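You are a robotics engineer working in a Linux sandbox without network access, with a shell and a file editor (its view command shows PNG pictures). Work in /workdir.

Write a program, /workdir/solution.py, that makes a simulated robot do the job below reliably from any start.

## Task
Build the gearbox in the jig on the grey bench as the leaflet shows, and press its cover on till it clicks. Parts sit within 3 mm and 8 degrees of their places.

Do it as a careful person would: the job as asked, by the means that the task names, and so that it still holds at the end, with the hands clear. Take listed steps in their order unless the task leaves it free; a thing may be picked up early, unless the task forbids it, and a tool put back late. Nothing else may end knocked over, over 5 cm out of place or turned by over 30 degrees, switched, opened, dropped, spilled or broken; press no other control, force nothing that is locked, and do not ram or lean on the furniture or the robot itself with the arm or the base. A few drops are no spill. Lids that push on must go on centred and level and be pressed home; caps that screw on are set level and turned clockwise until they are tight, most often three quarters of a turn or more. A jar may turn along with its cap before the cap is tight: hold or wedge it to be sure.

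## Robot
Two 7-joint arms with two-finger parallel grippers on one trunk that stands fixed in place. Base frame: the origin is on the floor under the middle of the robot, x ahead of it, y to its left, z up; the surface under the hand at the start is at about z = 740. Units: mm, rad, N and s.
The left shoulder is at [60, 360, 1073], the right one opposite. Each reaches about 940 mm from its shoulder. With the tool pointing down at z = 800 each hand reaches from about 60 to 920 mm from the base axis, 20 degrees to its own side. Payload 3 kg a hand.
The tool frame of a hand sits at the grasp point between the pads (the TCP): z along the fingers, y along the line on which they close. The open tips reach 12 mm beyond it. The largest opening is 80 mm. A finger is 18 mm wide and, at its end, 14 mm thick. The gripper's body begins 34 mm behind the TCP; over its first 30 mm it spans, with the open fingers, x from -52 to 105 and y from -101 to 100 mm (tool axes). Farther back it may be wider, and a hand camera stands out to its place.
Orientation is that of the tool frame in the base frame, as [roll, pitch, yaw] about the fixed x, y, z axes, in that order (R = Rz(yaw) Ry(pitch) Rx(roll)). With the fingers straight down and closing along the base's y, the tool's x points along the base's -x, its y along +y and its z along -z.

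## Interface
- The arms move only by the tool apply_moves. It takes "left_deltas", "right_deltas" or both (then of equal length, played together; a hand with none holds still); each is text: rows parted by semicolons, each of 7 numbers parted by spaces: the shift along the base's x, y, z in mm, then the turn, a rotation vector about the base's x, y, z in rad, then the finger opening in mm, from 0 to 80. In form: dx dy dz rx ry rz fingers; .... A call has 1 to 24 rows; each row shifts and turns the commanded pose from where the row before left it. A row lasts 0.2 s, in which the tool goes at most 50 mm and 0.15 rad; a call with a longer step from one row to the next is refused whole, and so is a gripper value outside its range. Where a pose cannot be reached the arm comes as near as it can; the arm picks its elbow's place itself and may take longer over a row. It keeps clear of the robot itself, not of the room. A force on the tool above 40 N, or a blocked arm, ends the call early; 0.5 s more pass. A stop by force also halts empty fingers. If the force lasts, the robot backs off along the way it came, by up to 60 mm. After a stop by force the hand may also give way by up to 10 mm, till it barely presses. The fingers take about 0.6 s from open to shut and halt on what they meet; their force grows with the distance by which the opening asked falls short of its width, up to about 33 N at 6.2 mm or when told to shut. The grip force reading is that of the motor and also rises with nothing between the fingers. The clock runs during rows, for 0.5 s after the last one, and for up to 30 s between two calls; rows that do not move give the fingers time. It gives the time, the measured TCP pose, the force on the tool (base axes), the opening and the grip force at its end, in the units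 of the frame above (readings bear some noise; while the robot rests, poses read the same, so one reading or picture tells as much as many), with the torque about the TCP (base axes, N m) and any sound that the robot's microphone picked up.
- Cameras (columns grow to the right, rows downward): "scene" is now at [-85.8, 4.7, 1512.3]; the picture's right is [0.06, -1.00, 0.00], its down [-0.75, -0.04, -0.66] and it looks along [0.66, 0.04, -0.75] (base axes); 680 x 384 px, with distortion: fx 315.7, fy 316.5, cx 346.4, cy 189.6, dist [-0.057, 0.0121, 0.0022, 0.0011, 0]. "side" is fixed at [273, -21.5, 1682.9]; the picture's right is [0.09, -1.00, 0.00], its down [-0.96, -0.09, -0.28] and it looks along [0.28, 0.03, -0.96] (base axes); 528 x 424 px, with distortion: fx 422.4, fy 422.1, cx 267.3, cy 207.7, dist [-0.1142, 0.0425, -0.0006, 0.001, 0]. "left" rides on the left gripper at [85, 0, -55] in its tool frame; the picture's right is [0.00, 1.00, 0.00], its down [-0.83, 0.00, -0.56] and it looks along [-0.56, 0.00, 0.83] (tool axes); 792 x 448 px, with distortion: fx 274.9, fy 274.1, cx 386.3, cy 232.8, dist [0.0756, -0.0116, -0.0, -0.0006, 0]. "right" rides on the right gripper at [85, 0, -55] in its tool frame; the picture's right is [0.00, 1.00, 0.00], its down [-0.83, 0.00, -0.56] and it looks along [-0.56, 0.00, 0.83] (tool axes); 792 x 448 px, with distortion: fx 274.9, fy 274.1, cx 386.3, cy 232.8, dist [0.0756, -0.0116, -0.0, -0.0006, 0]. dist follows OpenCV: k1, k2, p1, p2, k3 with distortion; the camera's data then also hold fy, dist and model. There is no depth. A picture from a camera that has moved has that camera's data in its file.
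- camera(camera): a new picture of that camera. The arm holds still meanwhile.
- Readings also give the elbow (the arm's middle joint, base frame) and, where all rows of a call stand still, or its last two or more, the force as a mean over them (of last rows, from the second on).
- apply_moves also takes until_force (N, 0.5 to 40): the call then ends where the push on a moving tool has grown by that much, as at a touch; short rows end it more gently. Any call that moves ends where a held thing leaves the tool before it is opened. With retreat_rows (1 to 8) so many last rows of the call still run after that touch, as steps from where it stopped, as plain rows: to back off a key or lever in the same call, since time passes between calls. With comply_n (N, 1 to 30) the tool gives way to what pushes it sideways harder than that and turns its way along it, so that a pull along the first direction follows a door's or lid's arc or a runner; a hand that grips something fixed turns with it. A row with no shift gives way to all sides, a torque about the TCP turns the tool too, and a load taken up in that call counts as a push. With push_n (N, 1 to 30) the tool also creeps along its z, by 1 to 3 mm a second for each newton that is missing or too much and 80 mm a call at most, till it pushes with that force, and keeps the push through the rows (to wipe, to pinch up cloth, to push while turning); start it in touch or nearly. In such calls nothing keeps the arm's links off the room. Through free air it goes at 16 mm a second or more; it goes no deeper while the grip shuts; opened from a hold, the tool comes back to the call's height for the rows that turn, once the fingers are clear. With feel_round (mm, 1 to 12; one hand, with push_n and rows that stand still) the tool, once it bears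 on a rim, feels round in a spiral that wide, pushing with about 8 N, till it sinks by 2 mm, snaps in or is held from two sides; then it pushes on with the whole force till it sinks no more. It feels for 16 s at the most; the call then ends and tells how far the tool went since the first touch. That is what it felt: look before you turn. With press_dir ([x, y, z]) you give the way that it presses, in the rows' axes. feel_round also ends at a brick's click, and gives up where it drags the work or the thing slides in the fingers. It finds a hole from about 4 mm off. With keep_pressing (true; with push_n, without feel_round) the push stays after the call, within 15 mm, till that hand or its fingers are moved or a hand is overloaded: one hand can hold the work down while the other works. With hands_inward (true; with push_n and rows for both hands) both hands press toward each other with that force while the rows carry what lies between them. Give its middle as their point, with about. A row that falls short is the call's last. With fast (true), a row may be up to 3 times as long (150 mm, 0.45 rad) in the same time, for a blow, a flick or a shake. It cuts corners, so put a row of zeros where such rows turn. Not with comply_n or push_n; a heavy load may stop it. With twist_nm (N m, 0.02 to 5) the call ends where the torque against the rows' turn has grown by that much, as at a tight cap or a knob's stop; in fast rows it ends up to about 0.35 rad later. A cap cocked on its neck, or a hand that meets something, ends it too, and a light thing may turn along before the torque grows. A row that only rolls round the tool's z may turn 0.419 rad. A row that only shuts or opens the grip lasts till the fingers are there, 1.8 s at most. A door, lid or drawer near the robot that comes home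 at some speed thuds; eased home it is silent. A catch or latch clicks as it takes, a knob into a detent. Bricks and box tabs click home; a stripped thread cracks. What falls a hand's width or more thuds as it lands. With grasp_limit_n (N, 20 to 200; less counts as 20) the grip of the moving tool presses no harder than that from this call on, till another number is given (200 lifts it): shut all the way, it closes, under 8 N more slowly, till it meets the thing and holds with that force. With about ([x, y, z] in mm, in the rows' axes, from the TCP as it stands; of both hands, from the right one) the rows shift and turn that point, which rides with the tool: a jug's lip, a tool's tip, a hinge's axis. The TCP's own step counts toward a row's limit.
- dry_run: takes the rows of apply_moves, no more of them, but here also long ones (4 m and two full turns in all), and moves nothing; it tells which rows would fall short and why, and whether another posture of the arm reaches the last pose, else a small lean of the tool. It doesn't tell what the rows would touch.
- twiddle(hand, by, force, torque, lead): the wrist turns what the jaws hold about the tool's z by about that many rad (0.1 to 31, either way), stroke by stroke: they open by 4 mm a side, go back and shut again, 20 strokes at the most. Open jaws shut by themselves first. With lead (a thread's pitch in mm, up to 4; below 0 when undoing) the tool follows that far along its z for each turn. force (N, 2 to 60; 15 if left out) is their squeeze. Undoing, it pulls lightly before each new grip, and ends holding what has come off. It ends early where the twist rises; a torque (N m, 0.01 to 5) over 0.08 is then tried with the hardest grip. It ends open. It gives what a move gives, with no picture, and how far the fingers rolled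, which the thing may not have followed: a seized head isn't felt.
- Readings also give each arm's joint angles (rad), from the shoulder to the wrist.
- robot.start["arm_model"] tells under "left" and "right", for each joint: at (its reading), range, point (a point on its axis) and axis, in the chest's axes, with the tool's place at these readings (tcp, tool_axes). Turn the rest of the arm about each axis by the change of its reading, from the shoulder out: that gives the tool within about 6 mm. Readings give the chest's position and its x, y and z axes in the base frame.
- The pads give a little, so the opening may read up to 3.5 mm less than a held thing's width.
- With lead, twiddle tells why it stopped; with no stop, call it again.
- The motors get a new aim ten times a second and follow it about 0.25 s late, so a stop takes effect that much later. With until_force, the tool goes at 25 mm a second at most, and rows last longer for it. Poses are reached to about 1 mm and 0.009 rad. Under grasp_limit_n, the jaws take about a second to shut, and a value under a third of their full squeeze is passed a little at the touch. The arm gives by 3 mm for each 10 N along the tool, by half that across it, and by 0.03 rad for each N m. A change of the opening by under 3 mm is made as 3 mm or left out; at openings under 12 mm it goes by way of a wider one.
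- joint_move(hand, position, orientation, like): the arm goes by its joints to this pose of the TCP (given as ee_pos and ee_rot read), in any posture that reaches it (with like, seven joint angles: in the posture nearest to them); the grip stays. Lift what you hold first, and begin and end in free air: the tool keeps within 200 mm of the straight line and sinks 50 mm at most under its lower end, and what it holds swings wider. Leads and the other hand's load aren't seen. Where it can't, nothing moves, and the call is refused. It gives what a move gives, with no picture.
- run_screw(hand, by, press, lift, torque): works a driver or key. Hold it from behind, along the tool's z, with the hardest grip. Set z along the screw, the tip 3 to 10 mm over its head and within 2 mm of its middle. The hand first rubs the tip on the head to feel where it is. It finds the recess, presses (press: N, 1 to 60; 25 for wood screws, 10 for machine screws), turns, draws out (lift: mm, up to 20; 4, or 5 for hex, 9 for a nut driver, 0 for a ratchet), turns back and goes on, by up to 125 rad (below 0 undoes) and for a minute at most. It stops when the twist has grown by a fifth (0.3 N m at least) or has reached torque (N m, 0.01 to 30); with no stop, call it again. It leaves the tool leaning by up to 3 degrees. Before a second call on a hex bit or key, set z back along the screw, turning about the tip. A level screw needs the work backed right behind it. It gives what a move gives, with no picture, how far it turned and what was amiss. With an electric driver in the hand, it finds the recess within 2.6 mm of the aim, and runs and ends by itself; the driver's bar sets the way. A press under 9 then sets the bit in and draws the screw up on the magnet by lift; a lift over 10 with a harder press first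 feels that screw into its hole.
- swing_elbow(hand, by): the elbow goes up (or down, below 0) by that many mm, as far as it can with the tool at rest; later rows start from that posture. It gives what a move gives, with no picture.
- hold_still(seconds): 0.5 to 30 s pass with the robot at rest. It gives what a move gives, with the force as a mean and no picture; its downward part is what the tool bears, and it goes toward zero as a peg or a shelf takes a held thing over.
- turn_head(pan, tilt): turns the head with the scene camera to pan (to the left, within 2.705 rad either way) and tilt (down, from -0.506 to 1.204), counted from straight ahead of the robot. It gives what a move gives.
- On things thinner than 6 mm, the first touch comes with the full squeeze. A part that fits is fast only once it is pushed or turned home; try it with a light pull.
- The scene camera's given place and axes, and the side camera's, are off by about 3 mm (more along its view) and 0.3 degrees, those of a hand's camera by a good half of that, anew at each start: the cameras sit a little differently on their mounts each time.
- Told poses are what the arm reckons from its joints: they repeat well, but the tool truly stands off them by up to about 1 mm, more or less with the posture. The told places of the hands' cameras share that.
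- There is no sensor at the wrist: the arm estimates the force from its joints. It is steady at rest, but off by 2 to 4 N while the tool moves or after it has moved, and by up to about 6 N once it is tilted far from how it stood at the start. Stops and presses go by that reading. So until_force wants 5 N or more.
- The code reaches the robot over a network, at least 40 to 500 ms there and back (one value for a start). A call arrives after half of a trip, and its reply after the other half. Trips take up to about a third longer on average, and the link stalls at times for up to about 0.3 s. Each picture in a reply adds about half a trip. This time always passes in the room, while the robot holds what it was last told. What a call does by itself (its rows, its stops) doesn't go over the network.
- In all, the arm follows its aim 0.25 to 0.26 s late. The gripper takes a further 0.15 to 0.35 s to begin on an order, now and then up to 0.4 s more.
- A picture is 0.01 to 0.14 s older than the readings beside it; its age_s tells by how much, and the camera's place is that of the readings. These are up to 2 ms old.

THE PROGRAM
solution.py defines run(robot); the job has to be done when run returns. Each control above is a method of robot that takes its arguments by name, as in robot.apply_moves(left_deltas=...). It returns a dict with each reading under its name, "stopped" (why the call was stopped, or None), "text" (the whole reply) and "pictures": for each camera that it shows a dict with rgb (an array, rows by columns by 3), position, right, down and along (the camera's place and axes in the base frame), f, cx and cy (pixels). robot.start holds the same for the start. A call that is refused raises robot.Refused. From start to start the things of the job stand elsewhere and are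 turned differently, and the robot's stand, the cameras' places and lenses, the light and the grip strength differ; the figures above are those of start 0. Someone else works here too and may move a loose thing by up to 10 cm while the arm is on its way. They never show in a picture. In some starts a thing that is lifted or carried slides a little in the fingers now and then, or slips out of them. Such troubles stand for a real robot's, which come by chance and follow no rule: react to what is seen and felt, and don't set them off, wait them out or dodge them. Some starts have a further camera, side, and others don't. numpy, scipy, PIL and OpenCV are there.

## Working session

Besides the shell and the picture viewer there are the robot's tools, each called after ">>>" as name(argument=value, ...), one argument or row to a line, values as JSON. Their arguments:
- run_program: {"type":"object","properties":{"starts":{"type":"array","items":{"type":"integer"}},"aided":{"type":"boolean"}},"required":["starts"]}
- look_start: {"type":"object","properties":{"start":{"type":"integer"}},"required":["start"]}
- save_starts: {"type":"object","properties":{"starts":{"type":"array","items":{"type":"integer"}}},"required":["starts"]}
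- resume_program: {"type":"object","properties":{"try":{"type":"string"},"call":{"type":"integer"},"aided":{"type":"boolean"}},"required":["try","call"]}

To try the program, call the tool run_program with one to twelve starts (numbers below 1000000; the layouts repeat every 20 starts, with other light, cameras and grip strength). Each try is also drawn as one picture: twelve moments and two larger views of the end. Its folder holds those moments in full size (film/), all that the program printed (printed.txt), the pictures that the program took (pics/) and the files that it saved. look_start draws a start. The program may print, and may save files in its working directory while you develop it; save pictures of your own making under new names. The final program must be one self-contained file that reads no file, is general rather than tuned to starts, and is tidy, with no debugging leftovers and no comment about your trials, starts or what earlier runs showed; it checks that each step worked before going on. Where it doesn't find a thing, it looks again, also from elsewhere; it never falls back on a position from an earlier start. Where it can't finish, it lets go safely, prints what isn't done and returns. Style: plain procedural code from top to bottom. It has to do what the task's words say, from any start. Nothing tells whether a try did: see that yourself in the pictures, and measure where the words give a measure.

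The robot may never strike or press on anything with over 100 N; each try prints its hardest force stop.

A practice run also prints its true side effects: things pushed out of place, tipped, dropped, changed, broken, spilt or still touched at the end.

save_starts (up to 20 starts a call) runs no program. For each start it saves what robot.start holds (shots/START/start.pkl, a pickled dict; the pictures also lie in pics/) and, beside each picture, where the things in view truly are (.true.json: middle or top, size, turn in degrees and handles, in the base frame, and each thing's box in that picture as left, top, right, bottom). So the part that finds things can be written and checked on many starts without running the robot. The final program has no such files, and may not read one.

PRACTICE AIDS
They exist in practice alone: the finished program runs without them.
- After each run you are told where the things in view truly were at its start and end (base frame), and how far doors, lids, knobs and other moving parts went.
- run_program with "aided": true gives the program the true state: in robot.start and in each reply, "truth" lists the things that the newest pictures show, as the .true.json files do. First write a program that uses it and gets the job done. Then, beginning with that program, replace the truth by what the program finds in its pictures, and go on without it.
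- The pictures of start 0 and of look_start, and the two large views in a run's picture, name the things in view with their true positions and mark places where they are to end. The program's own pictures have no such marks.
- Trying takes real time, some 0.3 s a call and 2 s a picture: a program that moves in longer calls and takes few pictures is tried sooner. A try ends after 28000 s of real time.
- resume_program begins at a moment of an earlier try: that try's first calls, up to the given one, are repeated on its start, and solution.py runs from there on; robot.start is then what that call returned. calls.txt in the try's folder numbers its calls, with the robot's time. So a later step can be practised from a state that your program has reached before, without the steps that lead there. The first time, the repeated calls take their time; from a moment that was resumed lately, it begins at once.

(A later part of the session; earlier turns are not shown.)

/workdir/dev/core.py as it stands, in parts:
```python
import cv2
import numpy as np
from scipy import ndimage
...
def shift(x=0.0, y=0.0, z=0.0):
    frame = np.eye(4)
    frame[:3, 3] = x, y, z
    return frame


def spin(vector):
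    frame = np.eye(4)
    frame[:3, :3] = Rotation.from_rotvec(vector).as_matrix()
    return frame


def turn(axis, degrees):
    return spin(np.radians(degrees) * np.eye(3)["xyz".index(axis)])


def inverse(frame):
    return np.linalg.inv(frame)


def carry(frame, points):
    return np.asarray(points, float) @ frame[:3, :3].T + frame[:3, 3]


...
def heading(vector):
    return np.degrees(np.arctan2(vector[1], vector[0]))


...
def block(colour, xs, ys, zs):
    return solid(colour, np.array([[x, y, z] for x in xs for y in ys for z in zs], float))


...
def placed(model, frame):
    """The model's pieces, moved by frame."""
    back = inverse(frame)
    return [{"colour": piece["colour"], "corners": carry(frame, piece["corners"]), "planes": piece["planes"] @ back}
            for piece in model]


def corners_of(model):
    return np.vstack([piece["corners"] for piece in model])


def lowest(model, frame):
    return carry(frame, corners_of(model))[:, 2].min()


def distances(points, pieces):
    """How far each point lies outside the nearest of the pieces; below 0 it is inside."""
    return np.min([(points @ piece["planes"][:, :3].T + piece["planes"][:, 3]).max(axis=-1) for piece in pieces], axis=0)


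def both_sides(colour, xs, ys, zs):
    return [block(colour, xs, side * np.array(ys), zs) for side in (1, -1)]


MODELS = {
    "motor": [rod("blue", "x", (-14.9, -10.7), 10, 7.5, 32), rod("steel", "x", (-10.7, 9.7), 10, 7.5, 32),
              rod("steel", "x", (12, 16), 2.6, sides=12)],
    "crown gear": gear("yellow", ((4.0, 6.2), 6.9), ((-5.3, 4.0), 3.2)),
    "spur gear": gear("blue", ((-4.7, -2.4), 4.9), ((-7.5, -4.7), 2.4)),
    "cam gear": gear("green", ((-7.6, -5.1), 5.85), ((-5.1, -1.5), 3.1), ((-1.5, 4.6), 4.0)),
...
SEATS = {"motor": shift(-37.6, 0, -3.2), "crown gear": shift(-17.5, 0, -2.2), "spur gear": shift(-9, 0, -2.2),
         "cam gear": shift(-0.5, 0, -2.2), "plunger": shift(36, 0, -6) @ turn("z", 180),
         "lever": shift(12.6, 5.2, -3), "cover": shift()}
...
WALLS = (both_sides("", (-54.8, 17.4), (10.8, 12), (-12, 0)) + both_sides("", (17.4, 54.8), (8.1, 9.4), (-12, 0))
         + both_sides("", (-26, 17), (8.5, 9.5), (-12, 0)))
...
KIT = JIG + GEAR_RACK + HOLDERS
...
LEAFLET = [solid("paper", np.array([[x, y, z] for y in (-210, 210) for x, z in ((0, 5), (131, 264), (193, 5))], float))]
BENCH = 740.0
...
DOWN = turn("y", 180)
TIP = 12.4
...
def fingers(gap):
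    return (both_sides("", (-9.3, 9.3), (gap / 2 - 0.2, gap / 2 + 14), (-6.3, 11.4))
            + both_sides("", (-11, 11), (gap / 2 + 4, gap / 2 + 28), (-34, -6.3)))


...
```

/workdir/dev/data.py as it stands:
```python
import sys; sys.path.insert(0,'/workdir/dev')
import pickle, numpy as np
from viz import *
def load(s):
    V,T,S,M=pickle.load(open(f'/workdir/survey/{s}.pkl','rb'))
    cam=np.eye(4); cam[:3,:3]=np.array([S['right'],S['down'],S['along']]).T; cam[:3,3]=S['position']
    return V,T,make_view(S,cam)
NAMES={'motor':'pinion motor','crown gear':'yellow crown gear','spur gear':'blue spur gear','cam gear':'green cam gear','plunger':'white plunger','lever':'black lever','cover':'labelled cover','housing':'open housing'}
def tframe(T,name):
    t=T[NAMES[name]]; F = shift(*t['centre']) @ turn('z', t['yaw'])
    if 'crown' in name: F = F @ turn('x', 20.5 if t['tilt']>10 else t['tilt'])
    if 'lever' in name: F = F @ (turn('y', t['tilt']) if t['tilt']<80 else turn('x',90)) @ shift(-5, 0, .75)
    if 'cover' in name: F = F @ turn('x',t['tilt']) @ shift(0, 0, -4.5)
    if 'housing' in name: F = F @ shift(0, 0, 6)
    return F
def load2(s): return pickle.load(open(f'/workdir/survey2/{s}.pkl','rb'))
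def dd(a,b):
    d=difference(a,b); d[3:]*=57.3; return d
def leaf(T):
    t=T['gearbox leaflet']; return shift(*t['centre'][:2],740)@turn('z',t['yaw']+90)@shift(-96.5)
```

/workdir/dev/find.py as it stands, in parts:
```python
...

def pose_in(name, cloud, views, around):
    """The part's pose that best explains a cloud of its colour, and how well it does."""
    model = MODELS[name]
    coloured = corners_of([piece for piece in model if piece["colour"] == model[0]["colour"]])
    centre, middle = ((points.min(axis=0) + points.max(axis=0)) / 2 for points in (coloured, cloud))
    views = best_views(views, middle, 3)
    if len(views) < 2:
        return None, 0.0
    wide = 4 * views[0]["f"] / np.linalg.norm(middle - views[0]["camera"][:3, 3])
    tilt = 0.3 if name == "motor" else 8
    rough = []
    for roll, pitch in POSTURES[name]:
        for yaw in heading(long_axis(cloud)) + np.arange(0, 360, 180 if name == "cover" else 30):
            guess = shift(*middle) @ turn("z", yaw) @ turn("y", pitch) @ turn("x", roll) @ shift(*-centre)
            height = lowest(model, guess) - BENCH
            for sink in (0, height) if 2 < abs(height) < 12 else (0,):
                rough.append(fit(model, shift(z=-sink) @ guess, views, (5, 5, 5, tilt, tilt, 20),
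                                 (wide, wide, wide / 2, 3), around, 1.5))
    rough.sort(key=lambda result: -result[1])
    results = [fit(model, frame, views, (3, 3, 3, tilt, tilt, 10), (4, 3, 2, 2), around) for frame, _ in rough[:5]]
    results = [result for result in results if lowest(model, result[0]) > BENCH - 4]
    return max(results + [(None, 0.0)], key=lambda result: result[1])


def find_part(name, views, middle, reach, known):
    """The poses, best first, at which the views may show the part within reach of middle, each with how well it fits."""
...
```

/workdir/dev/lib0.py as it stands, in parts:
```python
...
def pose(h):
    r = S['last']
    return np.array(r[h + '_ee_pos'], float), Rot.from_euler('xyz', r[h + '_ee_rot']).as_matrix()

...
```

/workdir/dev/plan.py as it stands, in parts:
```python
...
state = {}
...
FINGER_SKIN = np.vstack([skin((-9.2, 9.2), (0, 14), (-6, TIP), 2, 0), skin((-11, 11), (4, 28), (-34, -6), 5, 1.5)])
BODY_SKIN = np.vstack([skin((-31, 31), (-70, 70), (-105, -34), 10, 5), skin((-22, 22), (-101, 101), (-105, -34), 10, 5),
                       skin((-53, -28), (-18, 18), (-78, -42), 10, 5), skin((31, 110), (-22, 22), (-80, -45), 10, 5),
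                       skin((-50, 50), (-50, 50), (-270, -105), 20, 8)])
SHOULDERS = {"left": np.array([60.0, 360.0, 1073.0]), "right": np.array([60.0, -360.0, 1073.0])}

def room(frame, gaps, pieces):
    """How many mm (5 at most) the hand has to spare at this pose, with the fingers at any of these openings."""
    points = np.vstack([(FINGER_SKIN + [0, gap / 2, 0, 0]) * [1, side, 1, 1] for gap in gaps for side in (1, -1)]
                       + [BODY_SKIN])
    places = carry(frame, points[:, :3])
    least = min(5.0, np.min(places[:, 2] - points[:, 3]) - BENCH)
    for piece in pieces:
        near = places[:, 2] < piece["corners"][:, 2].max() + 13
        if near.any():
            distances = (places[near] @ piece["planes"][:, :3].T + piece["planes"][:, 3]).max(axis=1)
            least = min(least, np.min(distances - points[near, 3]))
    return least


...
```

>>> run_program(
  starts=[6],
  aided=true,
)

```text
start 6: the program ran to its end; ended at 9 s after 19 calls; force stops 0; side effects: none; picture: runs/020_start6/film.png
truly, at the start (base frame, mm): pinion motor middle [504.0, 156.0, 748.0], turned 102.0 degrees; yellow crown gear middle [735.0, 118.0, 745.0], turned 48.0 degrees; blue spur gear middle [575.0, 197.0, 760.0], turned -90.0 degrees; green cam gear middle [575.0, 113.0, 760.0], turned -90.0 degrees; white plunger middle [575.0, -160.0, 757.0], turned 90.0 degrees; black lever middle [664.0, -25.0, 743.0], turned -146.0 degrees; labelled cover middle [739.0, -158.0, 744.0], turned -88.0 degrees; open housing middle [615.0, -20.0, 754.0], turned -90.0 degrees; pond disc middle [600.0, -405.0, 754.0], turned -90.0 degrees; orange fish middle [730.0, -360.0, 759.0], turned -140.0 degrees; orange fish middle [730.0,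 -404.0, 759.0], turned -90.0 degrees; gearbox leaflet middle [892.0, -61.0, 873.0], turned -88.0 degrees; orange fish middle [730.0, -448.0, 759.0], turned -40.0 degrees
truly, at the end (base frame, mm): pinion motor middle [504.0, 156.0, 748.0], turned 102.0 degrees; yellow crown gear middle [735.0, 118.0, 745.0], turned 48.0 degrees; blue spur gear middle [575.0, 197.0, 760.0], turned -90.0 degrees; green cam gear middle [575.0, 113.0, 760.0], turned -90.0 degrees; white plunger middle [575.0, -160.0, 757.0], turned 90.0 degrees; black lever middle [664.0, -25.0, 743.0], turned -146.0 degrees; labelled cover middle [739.0, -158.0, 744.0], turned -88.0 degrees; game tub middle [615.0, -619.0, 755.0], turned -90.0 degrees; game motor middle [566.0, -781.0, 748.0], turned -4.0 degrees; pond disc middle [600.0, -405.0, 754.0], turned -90.0 degrees; purple fish middle [730.0, -580.0, 759.0], turned -15.0 degrees; purple fish middle [730.0, -536.0, 759.0], turned -65.0 degrees
e, 'text': 'left hand would fall short: row 3 (row 3: joint 7 at its end (1 is at the shoulder); short by 517.0 mm and 0.0 rad; no clear posture reaches the last pose from here)', 'left hand would fall short': 'row 3 (row 3: joint 7 at its end (1 is at the shoulder); short by 517.0 mm and 0.0 rad; no clear posture reaches the last pose from here)', 'truth': [{'name': 'pinion motor', 'centre': [504.0, 156.0, 748.0], 'size': [32.0, 20.0, 15.0], 'yaw': 102.0, 'tilt': 0, 'foot_top_z': [740.0, 755.0]}, {'name': 'yellow crown gear', 'centre': [735.0, 118.0, 745.0], 'size': [13.0, 20.0, 13.0], 'yaw': 48.0, 'tilt': 22, 'foot_top_z': [735.0, 755.0]}, {'name': 'blue spur gear', 'centre': [575.0, 197.0, 760.0], 'size': [9.0, 20.0, 9.0], 'yaw': -90.0, 'tilt': 0, 'foot_top_z': [755.0, 765.0]}, {'name': 'green cam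 gear', 'centre': [575.0, 113.0, 760.0], 'size': [11.0, 20.0, 11.0], 'yaw': -90.0, 'tilt': 0, 'foot_top_z': [754.0, 766.0]}, {'name': 'white plunger', 'centre': [575.0, -160.0, 757.0], 'size': [30.0, 8.0, 7.0], 'yaw': 90.0, 'tilt': 0, 'foot_top_z': [753.0, 760.0]}, {'name': 'black lever', 'centre': [664.0, -25.0, 743.0], 'size': [27.0, 6.0, 17.0], 'yaw': -146.0, 'tilt': 90, 'foot_top_z': [739.0, 747.0]}, {'name': 'labelled cover', 'centre': [739.0, -158.0, 744.0], 'size': [110.0, 24.0, 9.0], 'yaw': -88.0, 'tilt': 0, 'foot_top_z': [740.0, 749.0]}, {'name': 'game tub', 'centre': [615.0, -619.0, 755.0], 'size': [201.0, 141.0, 30.0], 'yaw': -90.0, 'tilt': 0, 'foot_top_z': [740.0, 770.0]}, {'name': 'game motor', 'centre': [566.0, -781.0, 748.0], 'size': [47.0, 20.0, 15.0], 'yaw': -4.0, 'tilt': 0, 'foot_top_z': [740.0, 755.0]}, {'name': 'pond disc', 'centre': [600.0, -405.0, 754.0], 'size': [130.0, 132.0, 28.0], 'yaw': -90.0, 'tilt': 0, 'foot_top_z': [740.0, 768.0]}, {'name': 'purple fish', 'centre': [730.0, -580.0, 759.0], 'size': [24.0, 24.0, 31.0], 'yaw': -15.0, 'tilt': 0, 'foot_top_z': [744.0, 775.0]}, {'name': 'purple fish', 'centre': [730.0, -536.0, 759.0], 'size': [24.0, 24.0, 31.0], 'yaw': -65.0, 'tilt': 0, 'foot_top_z': [744.0, 775.0]}], 'pictures': {}}
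-180 0.0 -94 every row is in reach
-150 0.0 -64 every row is in reach
-120 0.0 -34 every row is in reach
-90 0.0 -4 every row is in reach
-60 0.75 26 every row is in reach
-30 0.85 56 every row is in reach
0 0.27 86 every row is in reach
30 0.13 116 every row is in reach
60 0.85 146 every row is in reach
90 1.56 176 every row is in reach
120 1.06 -154 every row is in reach
150 0.34 -124 every row is in reach
```

```bash
cd /workdir; cut -c1-200 runs/020_start6/printed.txt | head -3; grep -o "'text': '[^']*'" runs/020_start6/printed.txt | head -2; ls runs/020_start6/pics
```

```text
park True
{'stopped': None, 'text': 'every row is in reach', 'every row is in reach': '', 'truth': [{'name': 'pinion motor', 'centre': [504.0, 156.0, 748.0], 'size': [32.0, 20.0, 15.0], 'yaw': 102.0, 'tilt': 0,
{'stopped': None, 'text': 'left hand would fall short: row 3 (row 3: joint 7 at its end (1 is at the shoulder); short by 517.0 mm and 0.0 rad; no clear posture reaches the last pose from here)', 'left
'text': 'every row is in reach'
'text': 'left hand would fall short: row 3 (row 3: joint 7 at its end (1 is at the shoulder); short by 517.0 mm and 0.0 rad; no clear posture reaches the last pose from here)'
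000_left.json
000_left.png
000_right.json
000_right.png
000_scene.json
000_scene.png
000_side.json
000_side.png
020_scene.json
020_scene.png
```

```bash
cd /workdir; python - <<'E'
s=open('dev/plan.py').read()
head=s[:s.index('def room(frame')]
new='''def hand_points(gaps):
    sides = [(FINGER_SKIN + [0, gap / 2, 0, 0]) * [1, side, 1, 1] for gap in gaps for side in (1, -1)]
    return np.vstack(sides + [BODY_SKIN])


def room(frame, gaps, pieces):
    """How many mm (5 at most) the hand has to spare at this pose, with the fingers at any of these openings."""
    points = hand_points(gaps)
    places, margins = carry(frame, points[:, :3]), points[:, 3]
    least = min(5.0, np.min(places[:, 2] - margins) - BENCH)
    for piece in pieces:
        near = places[:, 2] < piece["corners"][:, 2].max() + 13
        if near.any():
            least = min(least, np.min(distances(places[near], [piece]) - margins[near]))
    return least


def wrist_angle(hand, frame):
    """How far the wrist is turned from the middle of its range at this pose, in degrees."""
    bearing = heading(frame[:3, 3] - SHOULDERS[hand])
    return (heading(frame[:3, 1]) - 90 - bearing + 45 * np.sign(SHOULDERS[hand][1]) + 180) % 360 - 180


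def strain(hand, frame):
    """0 for an easy pose, 1 where the arm's reach or the wrist's range ends."""
    x, y, z = carry(inverse(frame), SHOULDERS[hand])
    stretch = np.hypot(np.hypot(x, y) - 88, z + 207)
    return max(0.0, (stretch - 640) / 70, (abs(wrist_angle(hand, frame)) - 110) / 42)


def known_things(without=None):
    """The kit, the housing's walls and the parts where they were last seen."""
    pieces = placed(KIT + WALLS, state["housing"]) if "housing" in state else []
    for name, frame in state["parts"].items():
        if name != without:
            pieces += placed(MODELS[name], frame)
    return pieces


def obstacles(without=None):
    return state["surroundings"] + known_things(without)


# ---------------------------------------------------------------- choosing a grip

def either_way(*angles):
    return [0] + [sign * angle for angle in angles for sign in (1, -1)]


def grips(pivots, width, tips, across=0, drop=None, pitches=(0,), rolls=(0,), spins=(0,), slants=(0,), cost=0):
    """A family of grips on a part, as frames of the tool in the part's axes.

    The fingers close through a pivot along the part's y (across: 90 for its x); tips is where their ends lie from
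    there. Pitches and rolls lean the tool on the part for good. Spins about a gear's axle and slants, which the pads
    square as they close, only lean it while it takes the part. With a drop (mm), the grip can seat the part.
    """
    found = []
    for pivot, tip, pitch, roll, twirl, slant, flip in product(pivots, tips, pitches, rolls, spins, slants, (0, 180)):
        base = shift(*pivot) @ turn("z", across) @ turn("y", pitch) @ turn("x", roll)
        tail = shift(*tip) @ shift(z=TIP) @ turn("z", flip) @ DOWN
        found.append({"take": base @ turn("y", twirl) @ turn("x", slant) @ tail, "held": base @ tail, "width": width,
                      "drop": drop, "cost": cost + abs(pitch) / 12 + abs(roll) / 6 + abs(twirl) / 24 + abs(slant) / 4})
    return found


def gear_grips(middle, thickness, above, drop, wheel, diameter):
    return (grips([(0, middle, 0)], thickness, [(2, 0, above)], drop=drop, spins=either_way(12, 24), slants=either_way(7, 14, 20))
            + grips([(0, wheel, 0)], diameter, [(0, 0, -2)], 90, pitches=ANY_PITCH, cost=2))


ANY_PITCH = range(-180, 180, 6)
END_TIPS = [(0, 0, -2), (6, 0, -1.5), (-6, 0, -1.5)]
GRIPS = {
    "motor": grips([(-2, 0, 0)], 20, [(0, 0, -2)], drop=6.0, pitches=either_way(6))
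    + grips([(-2, 0, 0)], 20, [(0, 0, -2)], pitches=either_way(12, 24), rolls=either_way(12, 20))
    + grips([(0.5, 0, 0)], 31, [(0, 0, -3.5)], 90, pitches=either_way(12, 24), cost=2),
    "crown gear": gear_grips(5.1, 2.2, 3.6, 3.4, 5.1, 13.8),
    "spur gear": gear_grips(-3.55, 2.3, 2.8, 4.5, -3.55, 9.8),
    "cam gear": gear_grips(-1.5, 12.2, 2.4, 3.4, -6.35, 11.7),
    "plunger": grips([(2, 0, 0)], 7.5, [(0, 0, -0.5)], drop=7.3, pitches=either_way(6, 12, 24), slants=either_way(10))
    + grips([(0, 0, 0)], 30, END_TIPS, 90, pitches=ANY_PITCH, cost=2),
    "lever": grips([(2, 0, 0)], 6.4, [(0, 0, -0.5)], drop=4.3, pitches=either_way(6, 12, 24), slants=either_way(10))
    + grips([(5, 0, 0)], 27.1, END_TIPS, 90, pitches=ANY_PITCH, cost=2),
    "cover": grips([(-3, 0, 1.5), (-20, 0, 1.5)], 24, [(0, 0, 0), (0, 0, 2)], drop=3.0, pitches=either_way(6),
                   slants=either_way(6, 12))
    + grips([(-18.85, 7.7, 5)], 72.1, [(11.4, 0, -3.5)], 90, pitches=range(-45, 1, 9), cost=4)
    + grips([(-18.85, -7.7, 5)], 72.1, [(-11.4, 0, -3.5)], 90, pitches=range(0, 46, 9), cost=4),
}
PLAY = 6


def tightness(spare):
    """The cost of having only so many mm to spare."""
    return 2 * max(0.0, 2 - spare) if spare > -0.1 else np.inf


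def hand_cost(hand, frame):
    load = strain(hand, frame)
    return 10 * load ** 2 if load < 1 else np.inf


def free_spot(name):
    """The nearest place in front of the jig with room all round for the part and the fingers."""
    size = np.ptp(corners_of(MODELS[name]), axis=0).max()
    spots = np.stack(np.meshgrid(np.arange(430, 620, 10), np.arange(-250, 251, 10), [BENCH + 2]), -1).reshape(-1, 3)
    clear = np.minimum(distances(spots, obstacles(name)), size / 2 + 70)
    return spots[np.argmax(clear - 0.05 * np.linalg.norm(spots[:, :2] - state["housing"][:2, 3], axis=1)), :2]


def ways_to_lay(name, hand, hold, spot):
    """Poses of the tool, each with its cost, from which the part ends upright at the spot, turned well for seating."""
    points, seat, ways = hand_points([hold["width"] + PLAY]), state["housing"] @ SEATS[name], []
    sides = (90, -90) if state["parts"].get(name, seat)[2, 2] < -0.5 else (0,)
    for side, roll, pitch in product(sides, either_way(4, 8, 16, 24), (0, 25) if name == "lever" else (0,)):
        rest = turn("y", pitch) @ turn("x", side + roll)
        rest = shift(z=BENCH + 1 - lowest(MODELS[name], rest)) @ rest @ hold["held"]
        fall = max(0.0, BENCH + 0.5 - np.min(carry(rest, points[:, :3])[:, 2] - points[:, 3]))
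        for yaw in either_way(30, 60, 90) if fall < 26 else ():
            frame = shift(*spot, fall) @ turn("z", heading(seat[:3, 0]) + yaw) @ rest
            ways.append((fall / 3 + abs(roll) / 2 + abs(yaw) / 45 + hand_cost(hand, frame), frame))
    return sorted(ways, key=lambda way: way[0])


def way_to_lay(name, hand, hold, spot):
    """The best of those poses at which the hand has room, and its cost."""
    pieces = obstacles(name)
    for cost, frame in ways_to_lay(name, hand, hold, spot)[:12]:
        if room(frame, [hold["width"] + PLAY], pieces) > 0.4:
            return cost, frame
    return np.inf, None


def way_to_seat(name, hand, hold):
    """The pose of the tool from which the part drops into its seat, and its cost."""
    if hold["drop"] is None:
        return np.inf, None
    frame = state["housing"] @ shift(z=hold["drop"]) @ SEATS[name] @ hold["held"]
    cost = hand_cost(hand, frame)
    if cost < np.inf:
        cost += tightness(room(frame, (hold["width"], hold["width"] + PLAY), obstacles(name)) + 1.5)
    return cost, frame


def choose(name, preferred=None):
    """The best plan for bringing the part to its seat, or else to a free spot from which that can be done."""
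    frame, pieces, spot = state["parts"][name], obstacles(name), free_spot(name)
    best = {"cost": np.inf}
    for seats, hold in product((True, False), sorted(GRIPS[name], key=lambda hold: hold["cost"])):
        take, gaps = frame @ hold["take"], (hold["width"], hold["width"] + PLAY)
        cost = hold["cost"] + (0 if seats else 14)
        if cost >= best["cost"] or take[2, 2] > -0.6 or (seats and hold["drop"] is None):
            continue
        cost += tightness(min(room(take, gaps, pieces), room(take @ shift(z=-12), gaps, pieces)))
        for hand in SHOULDERS:
            so_far = cost + hand_cost(hand, take) + (hand != preferred)
            if so_far < best["cost"]:
                rest, put = way_to_seat(name, hand, hold) if seats else way_to_lay(name, hand, hold, spot)
                if so_far + rest < best["cost"]:
                    best = dict(hold, cost=so_far + rest, hand=hand, take=take, put=put, seats=seats)
    return best if best["cost"] < np.inf else None
'''
open('dev/plan.py','w').write(head+new)
s=open('dev/core.py').read()
s=s.replace('import cv2\n','from itertools import product\n\nimport cv2\n',1)
old=s[s.index('WALLS = '):s.index('JIG = ')]
s=s.replace(old,'''WALLS = (both_sides("orange", (-54.8, 17.4), (10.8, 12), (-12, 0)) + both_sides("orange", (-26, 17), (8.5, 9.5), (-12, 0))
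         + both_sides("orange", (17.4, 54.8), (8.1, 9.4), (-12, 0))
         + [block("orange", (-54.8, 17.3), (-12, 12), (-12, -11)), block("orange", (0, 54.8), (-9.4, 9.4), (-12, -11)),
            block("orange", (-54.8, -53.6), (-12, 12), (-12, 0)), block("orange", (53.6, 54.8), (-9.4, 9.4), (-12, 0))])
''')
open('dev/core.py','w').write(s)
E
cat > /tmp/p.py <<'E'
import sys; sys.path.insert(0,'/workdir/dev')
from data import *
import time
exec(open('/workdir/dev/find.py').read())
exec(open('/workdir/dev/plan.py').read())
import os
def poses(s):
    f=f'/tmp/poses{s}.pkl'
    if not os.path.exists(f):
        V,T,S,C=load2(s); H=tframe(T,'housing'); P={}
        for n in MODELS:
            c=np.array(T[NAMES[n]]['centre'])
            r=find_part(n,C[n],c[:2],(75,75) if n=='cover' else (35,35),placed(KIT+WALLS,H))
            P[n]=r[0][0] if r[0][1]>.46 else tframe(T,n)
            if r[0][1]<.55: print('low',s,n,r[0][1])
        pickle.dump((H,leaf(T),P),open(f,'wb'))
    return pickle.load(open(f,'rb'))
def descr(F): 
    return 'yaw %d tilt %d/%d'%(heading(F[:3,1])-90,np.degrees(np.arcsin(F[2,0])),np.degrees(np.arcsin(F[2,1])))
if __name__=='__main__':
  for s in map(int,sys.argv[1:]):
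    H,L,P=poses(s)
    state['housing']=H
    state['surroundings']=placed(LEAFLET,L@shift(-3))+placed([block('',(315,900),(-120,135),(-20,16))],H)
    state['parts']=dict(P)
    out=[]; t0=time.time()
    for n in MODELS:
        p=choose(n)
        if p is None: out.append(f'\n    {n}: NONE')
        elif not p['seats'] or p['cost']>7.5: out.append(f"\n    {n}: {'seat' if p['seats'] else 'RELAY'} {p['cost']:.1f} {p['hand']} w{p['width']} take {descr(p['take'])} room {room(p['take'],(p['width'],p['width']+6),obstacles(n)):.1f} strain {strain(p['hand'],p['take']):.2f} put {p['put'][:3,3].round()} {descr(p['put'])}")
        state['parts'][n]=H@SEATS[n]
    print(s,round(time.time()-t0,1),''.join(out),flush=True)
E
export OMP_NUM_THREADS=1; (python /tmp/p.py 0 1 2 3 4 5 6 7 8 9 > /tmp/o1 2>&1 &  python /tmp/p.py 10 11 12 13 14 15 16 17 18 19 > /tmp/o2 2>&1; wait); cat /tmp/o1 /tmp/o2
```

```text
0 2.2 
1 2.9 
    motor: RELAY 17.0 left w31 take yaw -2 tilt 0/0 room 3.4 strain 0.00 put [550. -20. 757.] yaw 0 tilt 0/0
    lever: RELAY 16.3 right w6.4 take yaw 59 tilt 24/0 room 4.0 strain 0.00 put [552. -21. 762.] yaw -29 tilt 0/0
2 1.6 
3 2.4 
4 6.7 
    crown gear: RELAY 18.1 left w2.2 take yaw -102 tilt -5/-14 room 4.8 strain 0.00 put [551.  25. 764.] yaw 29 tilt 0/0
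    cover: RELAY 27.6 right w72.1 take yaw 0 tilt -6/0 room 1.2 strain 0.12 put [493.  49. 766.] yaw 0 tilt -32/0
5 3.8 
    lever: NONE
6 8.0 
    motor: RELAY 16.4 right w20 take yaw -257 tilt 0/0 room 4.9 strain 0.00 put [498. -19. 759.] yaw -29 tilt 0/0
    crown gear: seat 12.0 right w2.2 take yaw -139 tilt 22/-4 room 5.0 strain 0.71 put [620.  -4. 777.] yaw -270 tilt 0/0
    lever: NONE
    cover: RELAY 19.3 right w72.1 take yaw 2 tilt 0/0 room 1.8 strain 0.00 put [411.  -1. 755.] yaw 0 tilt 0/0
low 7 cover 0.454452220596352
7 2.2 
8 6.1 
    cover: RELAY 19.4 right w72.1 take yaw 0 tilt 0/0 room 1.8 strain 0.01 put [449.  -1. 755.] yaw 0 tilt 0/0
9 5.8 
    cover: RELAY 20.1 right w72.1 take yaw -4 tilt 0/0 room 1.5 strain 0.13 put [411.  49. 755.] yaw 0 tilt 0/0
10 8.8 
    crown gear: RELAY 21.5 left w13.8 take yaw -143 tilt 20/1 room 1.9 strain 0.00 put [610.  86. 756.] yaw 30 tilt 41/0
    lever: NONE
    cover: seat 8.4 right w24 take yaw -263 tilt -6/0 room 1.8 strain 0.02 put [715.  81. 779.] yaw -270 tilt -6/0
11 3.9 
12 5.5 
    lever: seat 15.3 left w6.4 take yaw -14 tilt 1/-9 room 3.3 strain 0.87 put [720.  20. 772.] yaw -89 tilt -24/0
    cover: RELAY 20.0 right w72.1 take yaw 0 tilt -1/0 room 1.6 strain 0.18 put [511.  49. 755.] yaw 0 tilt 0/0
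13 5.2 
    motor: seat 8.2 right w20 take yaw -47 tilt 0/0 room 5.0 strain 0.85 put [615.  20. 773.] yaw -270 tilt 0/0
    crown gear: NONE
    lever: seat 11.0 left w6.4 take yaw 36 tilt 1/-8 room 4.8 strain 0.57 put [620. -30. 772.] yaw -89 tilt -24/0
14 1.2 
15 2.1 
16 6.9 
    crown gear: RELAY 19.0 left w2.2 take yaw -35 tilt 0/-22 room 2.4 strain 0.46 put [601. -25. 764.] yaw 29 tilt 0/0
    spur gear: RELAY 20.5 left w9.8 take yaw 0 tilt 0/4 room 0.2 strain 0.00 put [596. -20. 756.] yaw 0 tilt 0/0
    cam gear: seat 8.5 right w12.2 take yaw 89 tilt -1/-7 room 0.2 strain 0.42 put [714. -22. 776.] yaw -270 tilt 0/0
    lever: seat 8.8 left w6.4 take yaw -135 tilt 26/-1 room 2.2 strain 0.57 put [720. -35. 773.] yaw -89 tilt 0/0
low 17 motor 0.4894198731381093
17 8.4 
    motor: RELAY 16.3 right w20 take yaw 70 tilt 0/0 room 5.0 strain 0.00 put [478. -99. 759.] yaw -29 tilt 0/0
    crown gear: RELAY 21.3 right w2.2 take yaw 88 tilt -15/2 room 5.0 strain 0.00 put [504. -97. 764.] yaw -29 tilt 0/0
    lever: seat 10.2 left w6.4 take yaw 48 tilt 24/0 room 3.9 strain 0.88 put [ 620. -135.  773.] yaw -89 tilt 0/0
    cover: RELAY 20.2 right w72.1 take yaw -12 tilt -9/0 room 1.8 strain 0.00 put [ 448. -101.  757.] yaw 0 tilt -9/0
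18 6.3 
    lever: seat 10.2 right w6.4 take yaw -75 tilt -25/0 room 3.5 strain 0.96 put [670. -35. 773.] yaw -270 tilt 0/0
    cover: RELAY 20.8 right w72.1 take yaw -4 tilt -18/0 room 2.4 strain 0.18 put [496.  -1. 758.] yaw 0 tilt -18/0
19 5.5 
    motor: RELAY 17.0 right w31 take yaw 15 tilt 0/0 room 3.0 strain 0.00 put [500. -20. 757.] yaw 0 tilt 0/0
    cover: RELAY 30.8 right w72.1 take yaw -3 tilt -14/0 room 3.1 strain 0.00 put [444.  -1. 760.] yaw 0 tilt -29/0
```

```bash
cd /workdir; cat > /tmp/p2.py <<'E'
exec(open('/tmp/p.py').read().split("if __name__")[0])
for s,n in ((5,'lever'),(6,'lever'),(10,'lever'),(13,'crown gear')):
    H,L,P=poses(s); state['housing']=H
    state['surroundings']=placed(LEAFLET,L@shift(-3))+placed([block('',(315,900),(-120,135),(-20,16))],H)
    state['parts']=dict(P)
    for m in MODELS:
        if m==n: break
        state['parts'][m]=H@SEATS[m]
    F=P[n]; print(s,n,'in housing',carry(inverse(H),F[:3,3]),'axes',(inverse(H)@F)[:3,:3].T.round(2).tolist(),'lowest',lowest(MODELS[n],F).round(1))
    W=obstacles(n); R=[]
    for h in GRIPS[n]:
        t=F@h['take']
        if t[2,2]>-.6: continue
        g=(h['width'],h['width']+6)
        r=room(t,g,W); k=int(np.argmin([room(t,g,[w]) for w in W])); 
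        R.append((r,h['width'],descr(t),'bench %.1f'%room(t,g,[]),carry(inverse(H),W[k]['corners'].mean(0)).round(),[round(strain(x,t),2) for x in SHOULDERS],min(way_to_lay(n,x,h,free_spot(n))[0] for x in SHOULDERS) if r>-3 else None))
    R.sort(key=lambda x:-x[0])
    for r in R[:8]: print('   %.1f'%r[0],*r[1:])
E
OMP_NUM_THREADS=1 python /tmp/p2.py
```

```text
5 lever in housing [-66.88 -36.64 -12.54] axes [[0.7, -0.66, -0.29], [0.27, 0.61, -0.75], [0.67, 0.44, 0.6]] lowest 739.8
   -4.3 27.1 yaw -43 tilt -2/16 bench -4.3 [ -2. 232.  71.] [0.0, np.float64(0.38)] None
   -4.3 27.1 yaw -223 tilt 2/-16 bench -4.3 [ -2. 232.  71.] [np.float64(0.87), 0.0] None
   -4.3 27.1 yaw -43 tilt 2/16 bench -4.3 [ -2. 232.  71.] [0.0, np.float64(0.4)] None
   -4.3 27.1 yaw -223 tilt -2/-16 bench -4.3 [ -2. 232.  71.] [np.float64(0.87), 0.0] None
   -4.6 27.1 yaw -43 tilt -8/16 bench -4.6 [ -2. 232.  71.] [0.0, np.float64(0.38)] None
   -4.6 27.1 yaw -223 tilt 8/-16 bench -4.6 [ -2. 232.  71.] [np.float64(0.87), 0.0] None
   -4.6 27.1 yaw -43 tilt 8/16 bench -4.6 [ -2. 232.  71.] [0.0, np.float64(0.4)] None
   -4.6 27.1 yaw -223 tilt -8/-16 bench -4.6 [ -2. 232.  71.] [np.float64(0.87), 0.0] None
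6 lever in housing [  2.95  54.29 -17.07] axes [[0.55, -0.83, -0.05], [-0.01, 0.05, -1.0], [0.83, 0.55, 0.02]] lowest 739.5
   -3.4 27.1 yaw -56 tilt -1/2 bench -0.4 [  0.   0. -16.] [0.0, np.float64(0.48)] None
   -3.4 27.1 yaw -236 tilt 1/-2 bench -0.4 [  0.   0. -16.] [np.float64(1.16), 0.0] None
   -3.5 27.1 yaw -236 tilt 1/-2 bench -1.0 [  0.   0. -16.] [np.float64(1.17), 0.0] None
   -3.5 27.1 yaw -56 tilt -1/2 bench -1.0 [  0.   0. -16.] [0.0, np.float64(0.49)] None
   -3.6 27.1 yaw -56 tilt -7/2 bench -0.7 [  0.   0. -16.] [0.0, np.float64(0.48)] None
   -3.6 27.1 yaw -236 tilt 7/-2 bench -0.7 [  0.   0. -16.] [np.float64(1.16), 0.0] None
   -3.8 27.1 yaw -56 tilt 4/2 bench -1.7 [  0.   0. -16.] [np.float64(0.24), np.float64(0.47)] None
   -3.8 27.1 yaw -236 tilt -4/-2 bench -1.7 [  0.   0. -16.] [np.float64(1.16), 0.0] None
10 lever in housing [206.62 -16.9  -10.84] axes [[-0.9, 0.05, -0.43], [-0.07, -1.0, 0.02], [-0.42, 0.05, 0.9]] lowest 739.6
   -0.4 6.4 yaw 82 tilt 19/10 bench 1.1 [198. -40.  -8.] [np.float64(1.3), np.float64(0.46)] 0.0
   -0.4 6.4 yaw -97 tilt -19/-10 bench 1.1 [198. -40.  -8.] [np.float64(1.19), np.float64(1.25)] 0.0
   -0.4 6.4 yaw 83 tilt 13/10 bench 1.9 [198. -40.  -8.] [np.float64(1.33), np.float64(0.3)] 0.0
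   -0.4 6.4 yaw -96 tilt -13/-10 bench 1.9 [198. -40.  -8.] [np.float64(1.32), np.float64(1.23)] 0.0
   -0.4 6.4 yaw 85 tilt 1/11 bench 3.7 [198. -40.  -8.] [np.float64(1.63), np.float64(0.02)] 0.0
   -0.4 6.4 yaw -94 tilt -1/-11 bench 3.7 [198. -40.  -8.] [np.float64(1.63), np.float64(1.17)] 0.0
   -0.5 6.4 yaw 80 tilt 31/9 bench -0.3 [198. -40.  -8.] [np.float64(1.25), np.float64(0.81)] 0.0
   -0.5 6.4 yaw 81 tilt 25/10 bench 0.4 [198. -40.  -8.] [np.float64(1.28), np.float64(0.63)] 0.0
13 crown gear in housing [ 73.46 103.67 -15.6 ] axes [[-0.96, 0.18, -0.21], [-0.25, -0.89, 0.37], [-0.12, 0.41, 0.9]] lowest 739.5
   -0.9 13.8 yaw -10 tilt -1/-12 bench -0.9 [ -2. 270.  71.] [np.float64(0.8), np.float64(0.13)] 1.3333333333333333
   -1.3 13.8 yaw -10 tilt 4/-12 bench -1.3 [ -2. 270.  71.] [np.float64(1.07), np.float64(0.39)] 0.0
   -1.8 13.8 yaw -10 tilt -7/-12 bench -1.8 [ -2. 270.  71.] [np.float64(0.55), 0.0] 3.333333333333333
   -2.2 13.8 yaw -10 tilt 10/-12 bench -2.2 [ -2. 270.  71.] [np.float64(1.37), np.float64(0.66)] 0.0
   -2.7 13.8 yaw -10 tilt -13/-12 bench -2.7 [ -2. 270.  71.] [np.float64(0.33), 0.0] 6.108252964881785
   -3.5 13.8 yaw -190 tilt 19/12 bench -3.5 [ -2. 270.  71.] [np.float64(0.15), 0.0] None
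   -4.1 13.8 yaw -10 tilt -19/-12 bench -3.5 [ 0.  0. -8.] [np.float64(0.15), 0.0] None
   -4.3 13.8 yaw -190 tilt 24/12 bench -4.3 [ -2. 270.  71.] [np.float64(0.02), 0.0] None
```

```bash
cd /workdir; python - <<'E'
s=open('dev/plan.py').read()
old=s[s.index('def grips('):s.index('def hand_cost')]
new='''def grips(sites, width, tips, drop=None, pitches=(0,), rolls=(0,), spins=(0,), slants=(0,), cost=0):
    """A family of grips on a part, as frames of the tool in the part's axes.

    The fingers close along a site's y, and tips is where their ends lie from it. Pitches and rolls lean the tool on
    the part for good. Spins about a gear's axle, and slants, which the pads square as they close, lean it only while
    it takes the part. With a drop (mm), the grip can seat the part.
    """
    found = []
    for site, tip, pitch, roll, twirl, slant, flip, play in product(
            sites, tips, pitches, rolls, spins, slants, (0, 180), (6, 3.5)):
        base = site @ turn("y", pitch) @ turn("x", roll)
        tail = shift(*tip) @ shift(z=TIP) @ turn("z", flip) @ DOWN
        lean = abs(pitch) / 12 * (drop is not None) + abs(roll) / 6 + abs(twirl) / 24 + abs(slant) / 4
        found.append({"take": base @ turn("y", twirl) @ turn("x", slant) @ tail, "held": base @ tail, "drop": drop,
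                      "gaps": (width, width + play), "cost": cost + lean + 6 - play})
    return found


def gear_grips(middle, thickness, above, drop, wheel, diameter):
    return (grips([shift(y=middle)], thickness, [(2, 0, above)], drop, spins=either_way(12, 24), slants=either_way(7, 14, 20))
            + grips([shift(y=wheel) @ ENDWISE], diameter, [(0, 0, -2)], pitches=ANY_PITCH, cost=2))


ENDWISE = turn("z", 90)
ANY_PITCH = range(-180, 180, 6)
END_TIPS = [(0, 0, -2), (6, 0, -1.5), (-6, 0, -1.5)]
GRIPS = {
    "motor": grips([shift(-2)], 20, [(0, 0, -2)], 6.0, either_way(6))
    + grips([shift(-2)], 20, [(0, 0, -2)], None, either_way(12, 24), either_way(12, 20))
    + grips([shift(0.5) @ ENDWISE], 31, [(0, 0, -3.5)], None, either_way(12, 24), cost=2),
    "crown gear": gear_grips(5.1, 2.2, 3.6, 3.4, 5.1, 13.8),
    "spur gear": gear_grips(-3.55, 2.3, 2.8, 4.5, -3.55, 9.8),
    "cam gear": gear_grips(-1.5, 12.2, 2.4, 3.4, -6.35, 11.7),
    "plunger": grips([shift(2)], 7.5, [(0, 0, -0.5)], 7.3, either_way(6, 12, 24), slants=either_way(10))
    + grips([ENDWISE], 30, END_TIPS, None, ANY_PITCH, cost=2),
    "lever": grips([shift(2)], 6.4, [(0, 0, -0.5)], 4.3, either_way(6, 12, 24), slants=either_way(10))
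    + grips([shift(5) @ ENDWISE], 27.1, END_TIPS, None, ANY_PITCH, cost=2)
    + grips([shift(5, 0, 3) @ turn("y", -12) @ ENDWISE], 28.3, END_TIPS, None, ANY_PITCH, cost=3)
    + grips([shift(z=-2.9) @ turn("x", 90)], 13, END_TIPS, None, ANY_PITCH, cost=2),
    "cover": grips([shift(-3, 0, 1.5), shift(-20, 0, 1.5)], 24, [(0, 0, 0), (0, 0, 2)], 3.0, either_way(6),
                   slants=either_way(6, 12))
    + grips([shift(-18.85, 7.7, 5) @ ENDWISE], 72.1, [(11.4, 0, -3.5)], None, range(-45, 1, 9), cost=4)
    + grips([shift(-18.85, -7.7, 5) @ ENDWISE], 72.1, [(-11.4, 0, -3.5)], None, range(0, 46, 9), cost=4),
}


def tightness(spare):
    """The cost of having only so many mm to spare."""
    return 2 * max(0.0, 2 - spare) + 8 * max(0.0, -spare) if spare > -1 else np.inf


'''
s=s.replace(old,new)
old=s[s.index('def ways_to_lay'):]
new='''def ways_to_lay(name, hand, hold, spot):
    """Poses of the tool, cheapest first, from which the part comes to lie at the spot, turned well for seating."""
    points, ways = hand_points(hold["gaps"]), []
    sides = either_way(90) if name in ("lever", "plunger") else (0,)
    for side, roll, pitch in product(sides, either_way(4, 8, 16, 24), (0, 12, 25) if name == "lever" else (0,)):
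        rest = turn("y", pitch) @ turn("x", side + roll)
        rest = shift(z=BENCH + 1 - lowest(MODELS[name], rest)) @ rest @ hold["held"]
        fall = max(0.0, BENCH + 0.5 - np.min(carry(rest, points[:, :3])[:, 2] - points[:, 3]))
        for yaw in either_way(30, 60, 90) if fall < 26 else ():
            frame = shift(*spot, fall) @ turn("z", heading((state["housing"] @ SEATS[name])[:3, 0]) + yaw) @ rest
            ways.append((fall / 3 + abs(side) / 5 + abs(roll) / 2 + abs(yaw) / 45 + hand_cost(hand, frame), frame))
    return sorted(ways, key=lambda way: way[0])


def way_to_lay(name, hand, hold, spot):
    """The cost of the best of those poses at which the hand has room, and that pose."""
    pieces = obstacles(name)
    for cost, frame in ways_to_lay(name, hand, hold, spot)[:12]:
        if room(frame, hold["gaps"], pieces) > 0.4:
            return cost, frame
    return np.inf, None


def way_to_seat(name, hand, hold):
    """The cost of the pose of the tool from which the part drops into its seat, and that pose."""
    frame = state["housing"] @ shift(z=hold["drop"]) @ SEATS[name] @ hold["held"]
    cost = hand_cost(hand, frame)
    if cost < np.inf:
        cost += tightness(room(frame, hold["gaps"], obstacles(name)) + 0.8)
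    return cost, frame


def choose(name, preferred=None):
    """The best plan for bringing the part to its seat, or else to a free spot from which that can be done."""
    frame, pieces, spot = state["parts"][name], obstacles(name), free_spot(name)
    best = {"cost": np.inf}
    for seats, hold in product((True, False), sorted(GRIPS[name], key=lambda hold: hold["cost"])):
        take = frame @ hold["take"]
        cost = hold["cost"] + (0 if seats else 14) + 4 * (1 + take[2, 2])
        if cost >= best["cost"] or take[2, 2] > -0.6 or (seats and hold["drop"] is None):
            continue
        cost += tightness(min(room(take @ shift(z=-back), hold["gaps"], pieces) for back in (0, 12)))
        for hand in SHOULDERS:
            so_far = cost + hand_cost(hand, take) + (hand != preferred)
            if so_far < best["cost"]:
                rest, put = way_to_seat(name, hand, hold) if seats else way_to_lay(name, hand, hold, spot)
                if so_far + rest < best["cost"]:
                    best = dict(hold, cost=so_far + rest, hand=hand, take=take, put=put, seats=seats)
    return best if best["cost"] < np.inf else None
'''
s=s.replace(old,new)
open('dev/plan.py','w').write(s)

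s=open('dev/find.py').read()
s=s.replace('''def pose_in(''','''def levelled(name, frame):
    """The same pose, but a gear's frame is turned about its axle till its x is level."""
    return frame @ spin([0, np.arctan2(frame[2, 0], frame[2, 2]), 0]) if "gear" in name else frame


def pose_in(''')
s=s.replace('''    results = [result for result in results if lowest(model, result[0]) > BENCH - 4]
''','''    results = [(levelled(name, frame), share) for frame, share in results if lowest(model, frame) > BENCH - 4]
''')
open('dev/find.py','w').write(s)
s=open('/tmp/p.py').read()
s=s.replace("state['parts']=dict(P)","state['parts']={n:levelled(n,f) for n,f in P.items()}").replace("w{p['width']}","w{p['gaps']}").replace("(p['width'],p['width']+6)","p['gaps']").replace("p['cost']>7.5","p['cost']>9")
open('/tmp/p.py','w').write(s)
E
python - <<'E'
import sys; sys.path.insert(0,'/workdir/dev')
from data import *
exec(open('/workdir/dev/find.py').read())
F=turn('z',30)@turn('x',20)@turn('y',17); print(levelled('gear',F))
E
export OMP_NUM_THREADS=1; (python /tmp/p.py 0 1 2 3 4 5 6 7 8 9 > /tmp/o1 2>&1 &  python /tmp/p.py 10 11 12 13 14 15 16 17 18 19 > /tmp/o2 2>&1; wait); cat /tmp/o1 /tmp/o2
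```

```text
[[ 0.87 -0.47  0.17  0.  ]
 [ 0.5   0.81 -0.3   0.  ]
 [-0.    0.34  0.94  0.  ]
 [ 0.    0.    0.    1.  ]]
0 2.9 
1 5.0 
    motor: RELAY 17.0 left w(31, 37) take yaw -2 tilt 0/0 room 3.4 strain 0.00 put [550. -20. 757.] yaw 0 tilt 0/0
    lever: RELAY 16.7 right w(6.4, 12.4) take yaw 59 tilt 24/0 room 4.0 strain 0.00 put [552. -21. 762.] yaw -29 tilt 0/0
2 1.9 
3 3.1 
4 12.2 
    crown gear: RELAY 17.0 left w(13.8, 19.8) take yaw -193 tilt 2/0 room 4.4 strain 0.00 put [559.  30. 757.] yaw 0 tilt 24/0
    cover: RELAY 24.6 right w(72.1, 78.1) take yaw 0 tilt -6/0 room 1.2 strain 0.12 put [493.  49. 766.] yaw 0 tilt -32/0
5 13.8 
    lever: RELAY 20.9 right w(28.3, 34.3) take yaw -214 tilt 4/-8 room 0.6 strain 0.00 put [495. -26. 764.] yaw -180 tilt 53/0
6 23.7 
    motor: RELAY 16.4 right w(20, 26) take yaw -257 tilt 0/0 room 4.9 strain 0.00 put [498. -19. 759.] yaw -29 tilt 0/0
    lever: RELAY 37.5 left w(13, 19) take yaw -146 tilt 2/1 room 0.8 strain 0.00 put [497. -14. 755.] yaw -89 tilt 0/0
    cover: RELAY 19.0 right w(72.1, 78.1) take yaw 2 tilt -8/0 room 2.2 strain 0.00 put [448.  -1. 757.] yaw 0 tilt -9/0
7 2.7 
8 10.0 
    cover: RELAY 19.0 right w(72.1, 78.1) take yaw 0 tilt 8/0 room 2.1 strain 0.00 put [412.  -1. 757.] yaw 0 tilt 8/0
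9 9.3 
    cover: RELAY 19.4 right w(72.1, 78.1) take yaw -184 tilt 27/0 room 3.0 strain 0.00 put [444.  49. 759.] yaw -180 tilt 26/0
10 16.8 
    crown gear: RELAY 18.0 left w(13.8, 19.8) take yaw -143 tilt 20/0 room 2.5 strain 0.00 put [610.  86. 756.] yaw 30 tilt 41/0
    lever: RELAY 20.4 right w(28.3, 34.3) take yaw -3 tilt -4/-13 room 0.9 strain 0.00 put [595.  74. 764.] yaw -180 tilt -6/0
11 4.9 
12 9.3 
    lever: seat 16.7 left w(6.4, 12.4) take yaw -14 tilt 1/-9 room 3.3 strain 0.87 put [720.  20. 772.] yaw -89 tilt -24/0
    cover: RELAY 19.2 right w(72.1, 78.1) take yaw 0 tilt -19/0 room 3.1 strain 0.00 put [546.  49. 758.] yaw 0 tilt -18/0
13 6.3 
    motor: seat 9.0 right w(20, 26) take yaw -47 tilt 0/0 room 5.0 strain 0.85 put [615.  20. 773.] yaw -270 tilt 0/0
    crown gear: RELAY 17.0 right w(13.8, 19.8) take yaw -15 tilt 3/0 room 3.7 strain 0.00 put [508. -20. 758.] yaw -180 tilt -18/0
    lever: seat 12.4 left w(6.4, 12.4) take yaw 36 tilt 1/-8 room 4.8 strain 0.57 put [620. -30. 772.] yaw -89 tilt -24/0
14 1.5 
15 2.7 
16 10.6 
    crown gear: RELAY 17.0 left w(13.8, 19.8) take yaw -125 tilt -4/0 room 3.3 strain 0.01 put [608. -20. 758.] yaw 0 tilt 17/0
    spur gear: seat 10.9 left w(2.3, 5.8) take yaw -90 tilt 0/0 room -0.0 strain 0.00 put [711. -13. 778.] yaw -89 tilt 0/0
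    lever: seat 10.1 left w(6.4, 12.4) take yaw -135 tilt 26/-1 room 2.2 strain 0.57 put [720. -35. 773.] yaw -89 tilt 0/0
17 12.9 
    motor: RELAY 16.3 right w(20, 26) take yaw 70 tilt 0/0 room 5.0 strain 0.00 put [478. -99. 759.] yaw -29 tilt 0/0
    crown gear: seat 16.3 right w(2.2, 8.2) take yaw -77 tilt -22/-3 room 4.6 strain 0.95 put [ 620. -104.  777.] yaw -270 tilt 0/0
    lever: seat 11.4 left w(6.4, 12.4) take yaw 48 tilt 24/0 room 3.9 strain 0.88 put [ 620. -135.  773.] yaw -89 tilt 0/0
    cover: RELAY 19.2 right w(72.1, 78.1) take yaw -12 tilt 17/0 room 2.1 strain 0.00 put [ 414. -101.  758.] yaw 0 tilt 17/0
18 8.0 
    lever: seat 11.4 right w(6.4, 12.4) take yaw -75 tilt -25/0 room 3.5 strain 0.96 put [670. -35. 773.] yaw -270 tilt 0/0
    cover: seat 15.7 right w(24, 30) take yaw 84 tilt -6/-6 room -0.8 strain 0.21 put [665. -19. 779.] yaw -270 tilt -6/0
19 10.7 
    motor: RELAY 17.0 right w(31, 37) take yaw 15 tilt 0/0 room 3.0 strain 0.00 put [500. -20. 757.] yaw 0 tilt 0/0
    cover: RELAY 27.1 right w(72.1, 78.1) take yaw -3 tilt -14/0 room 3.1 strain 0.00 put [444.  -1. 760.] yaw 0 tilt -29/0
```

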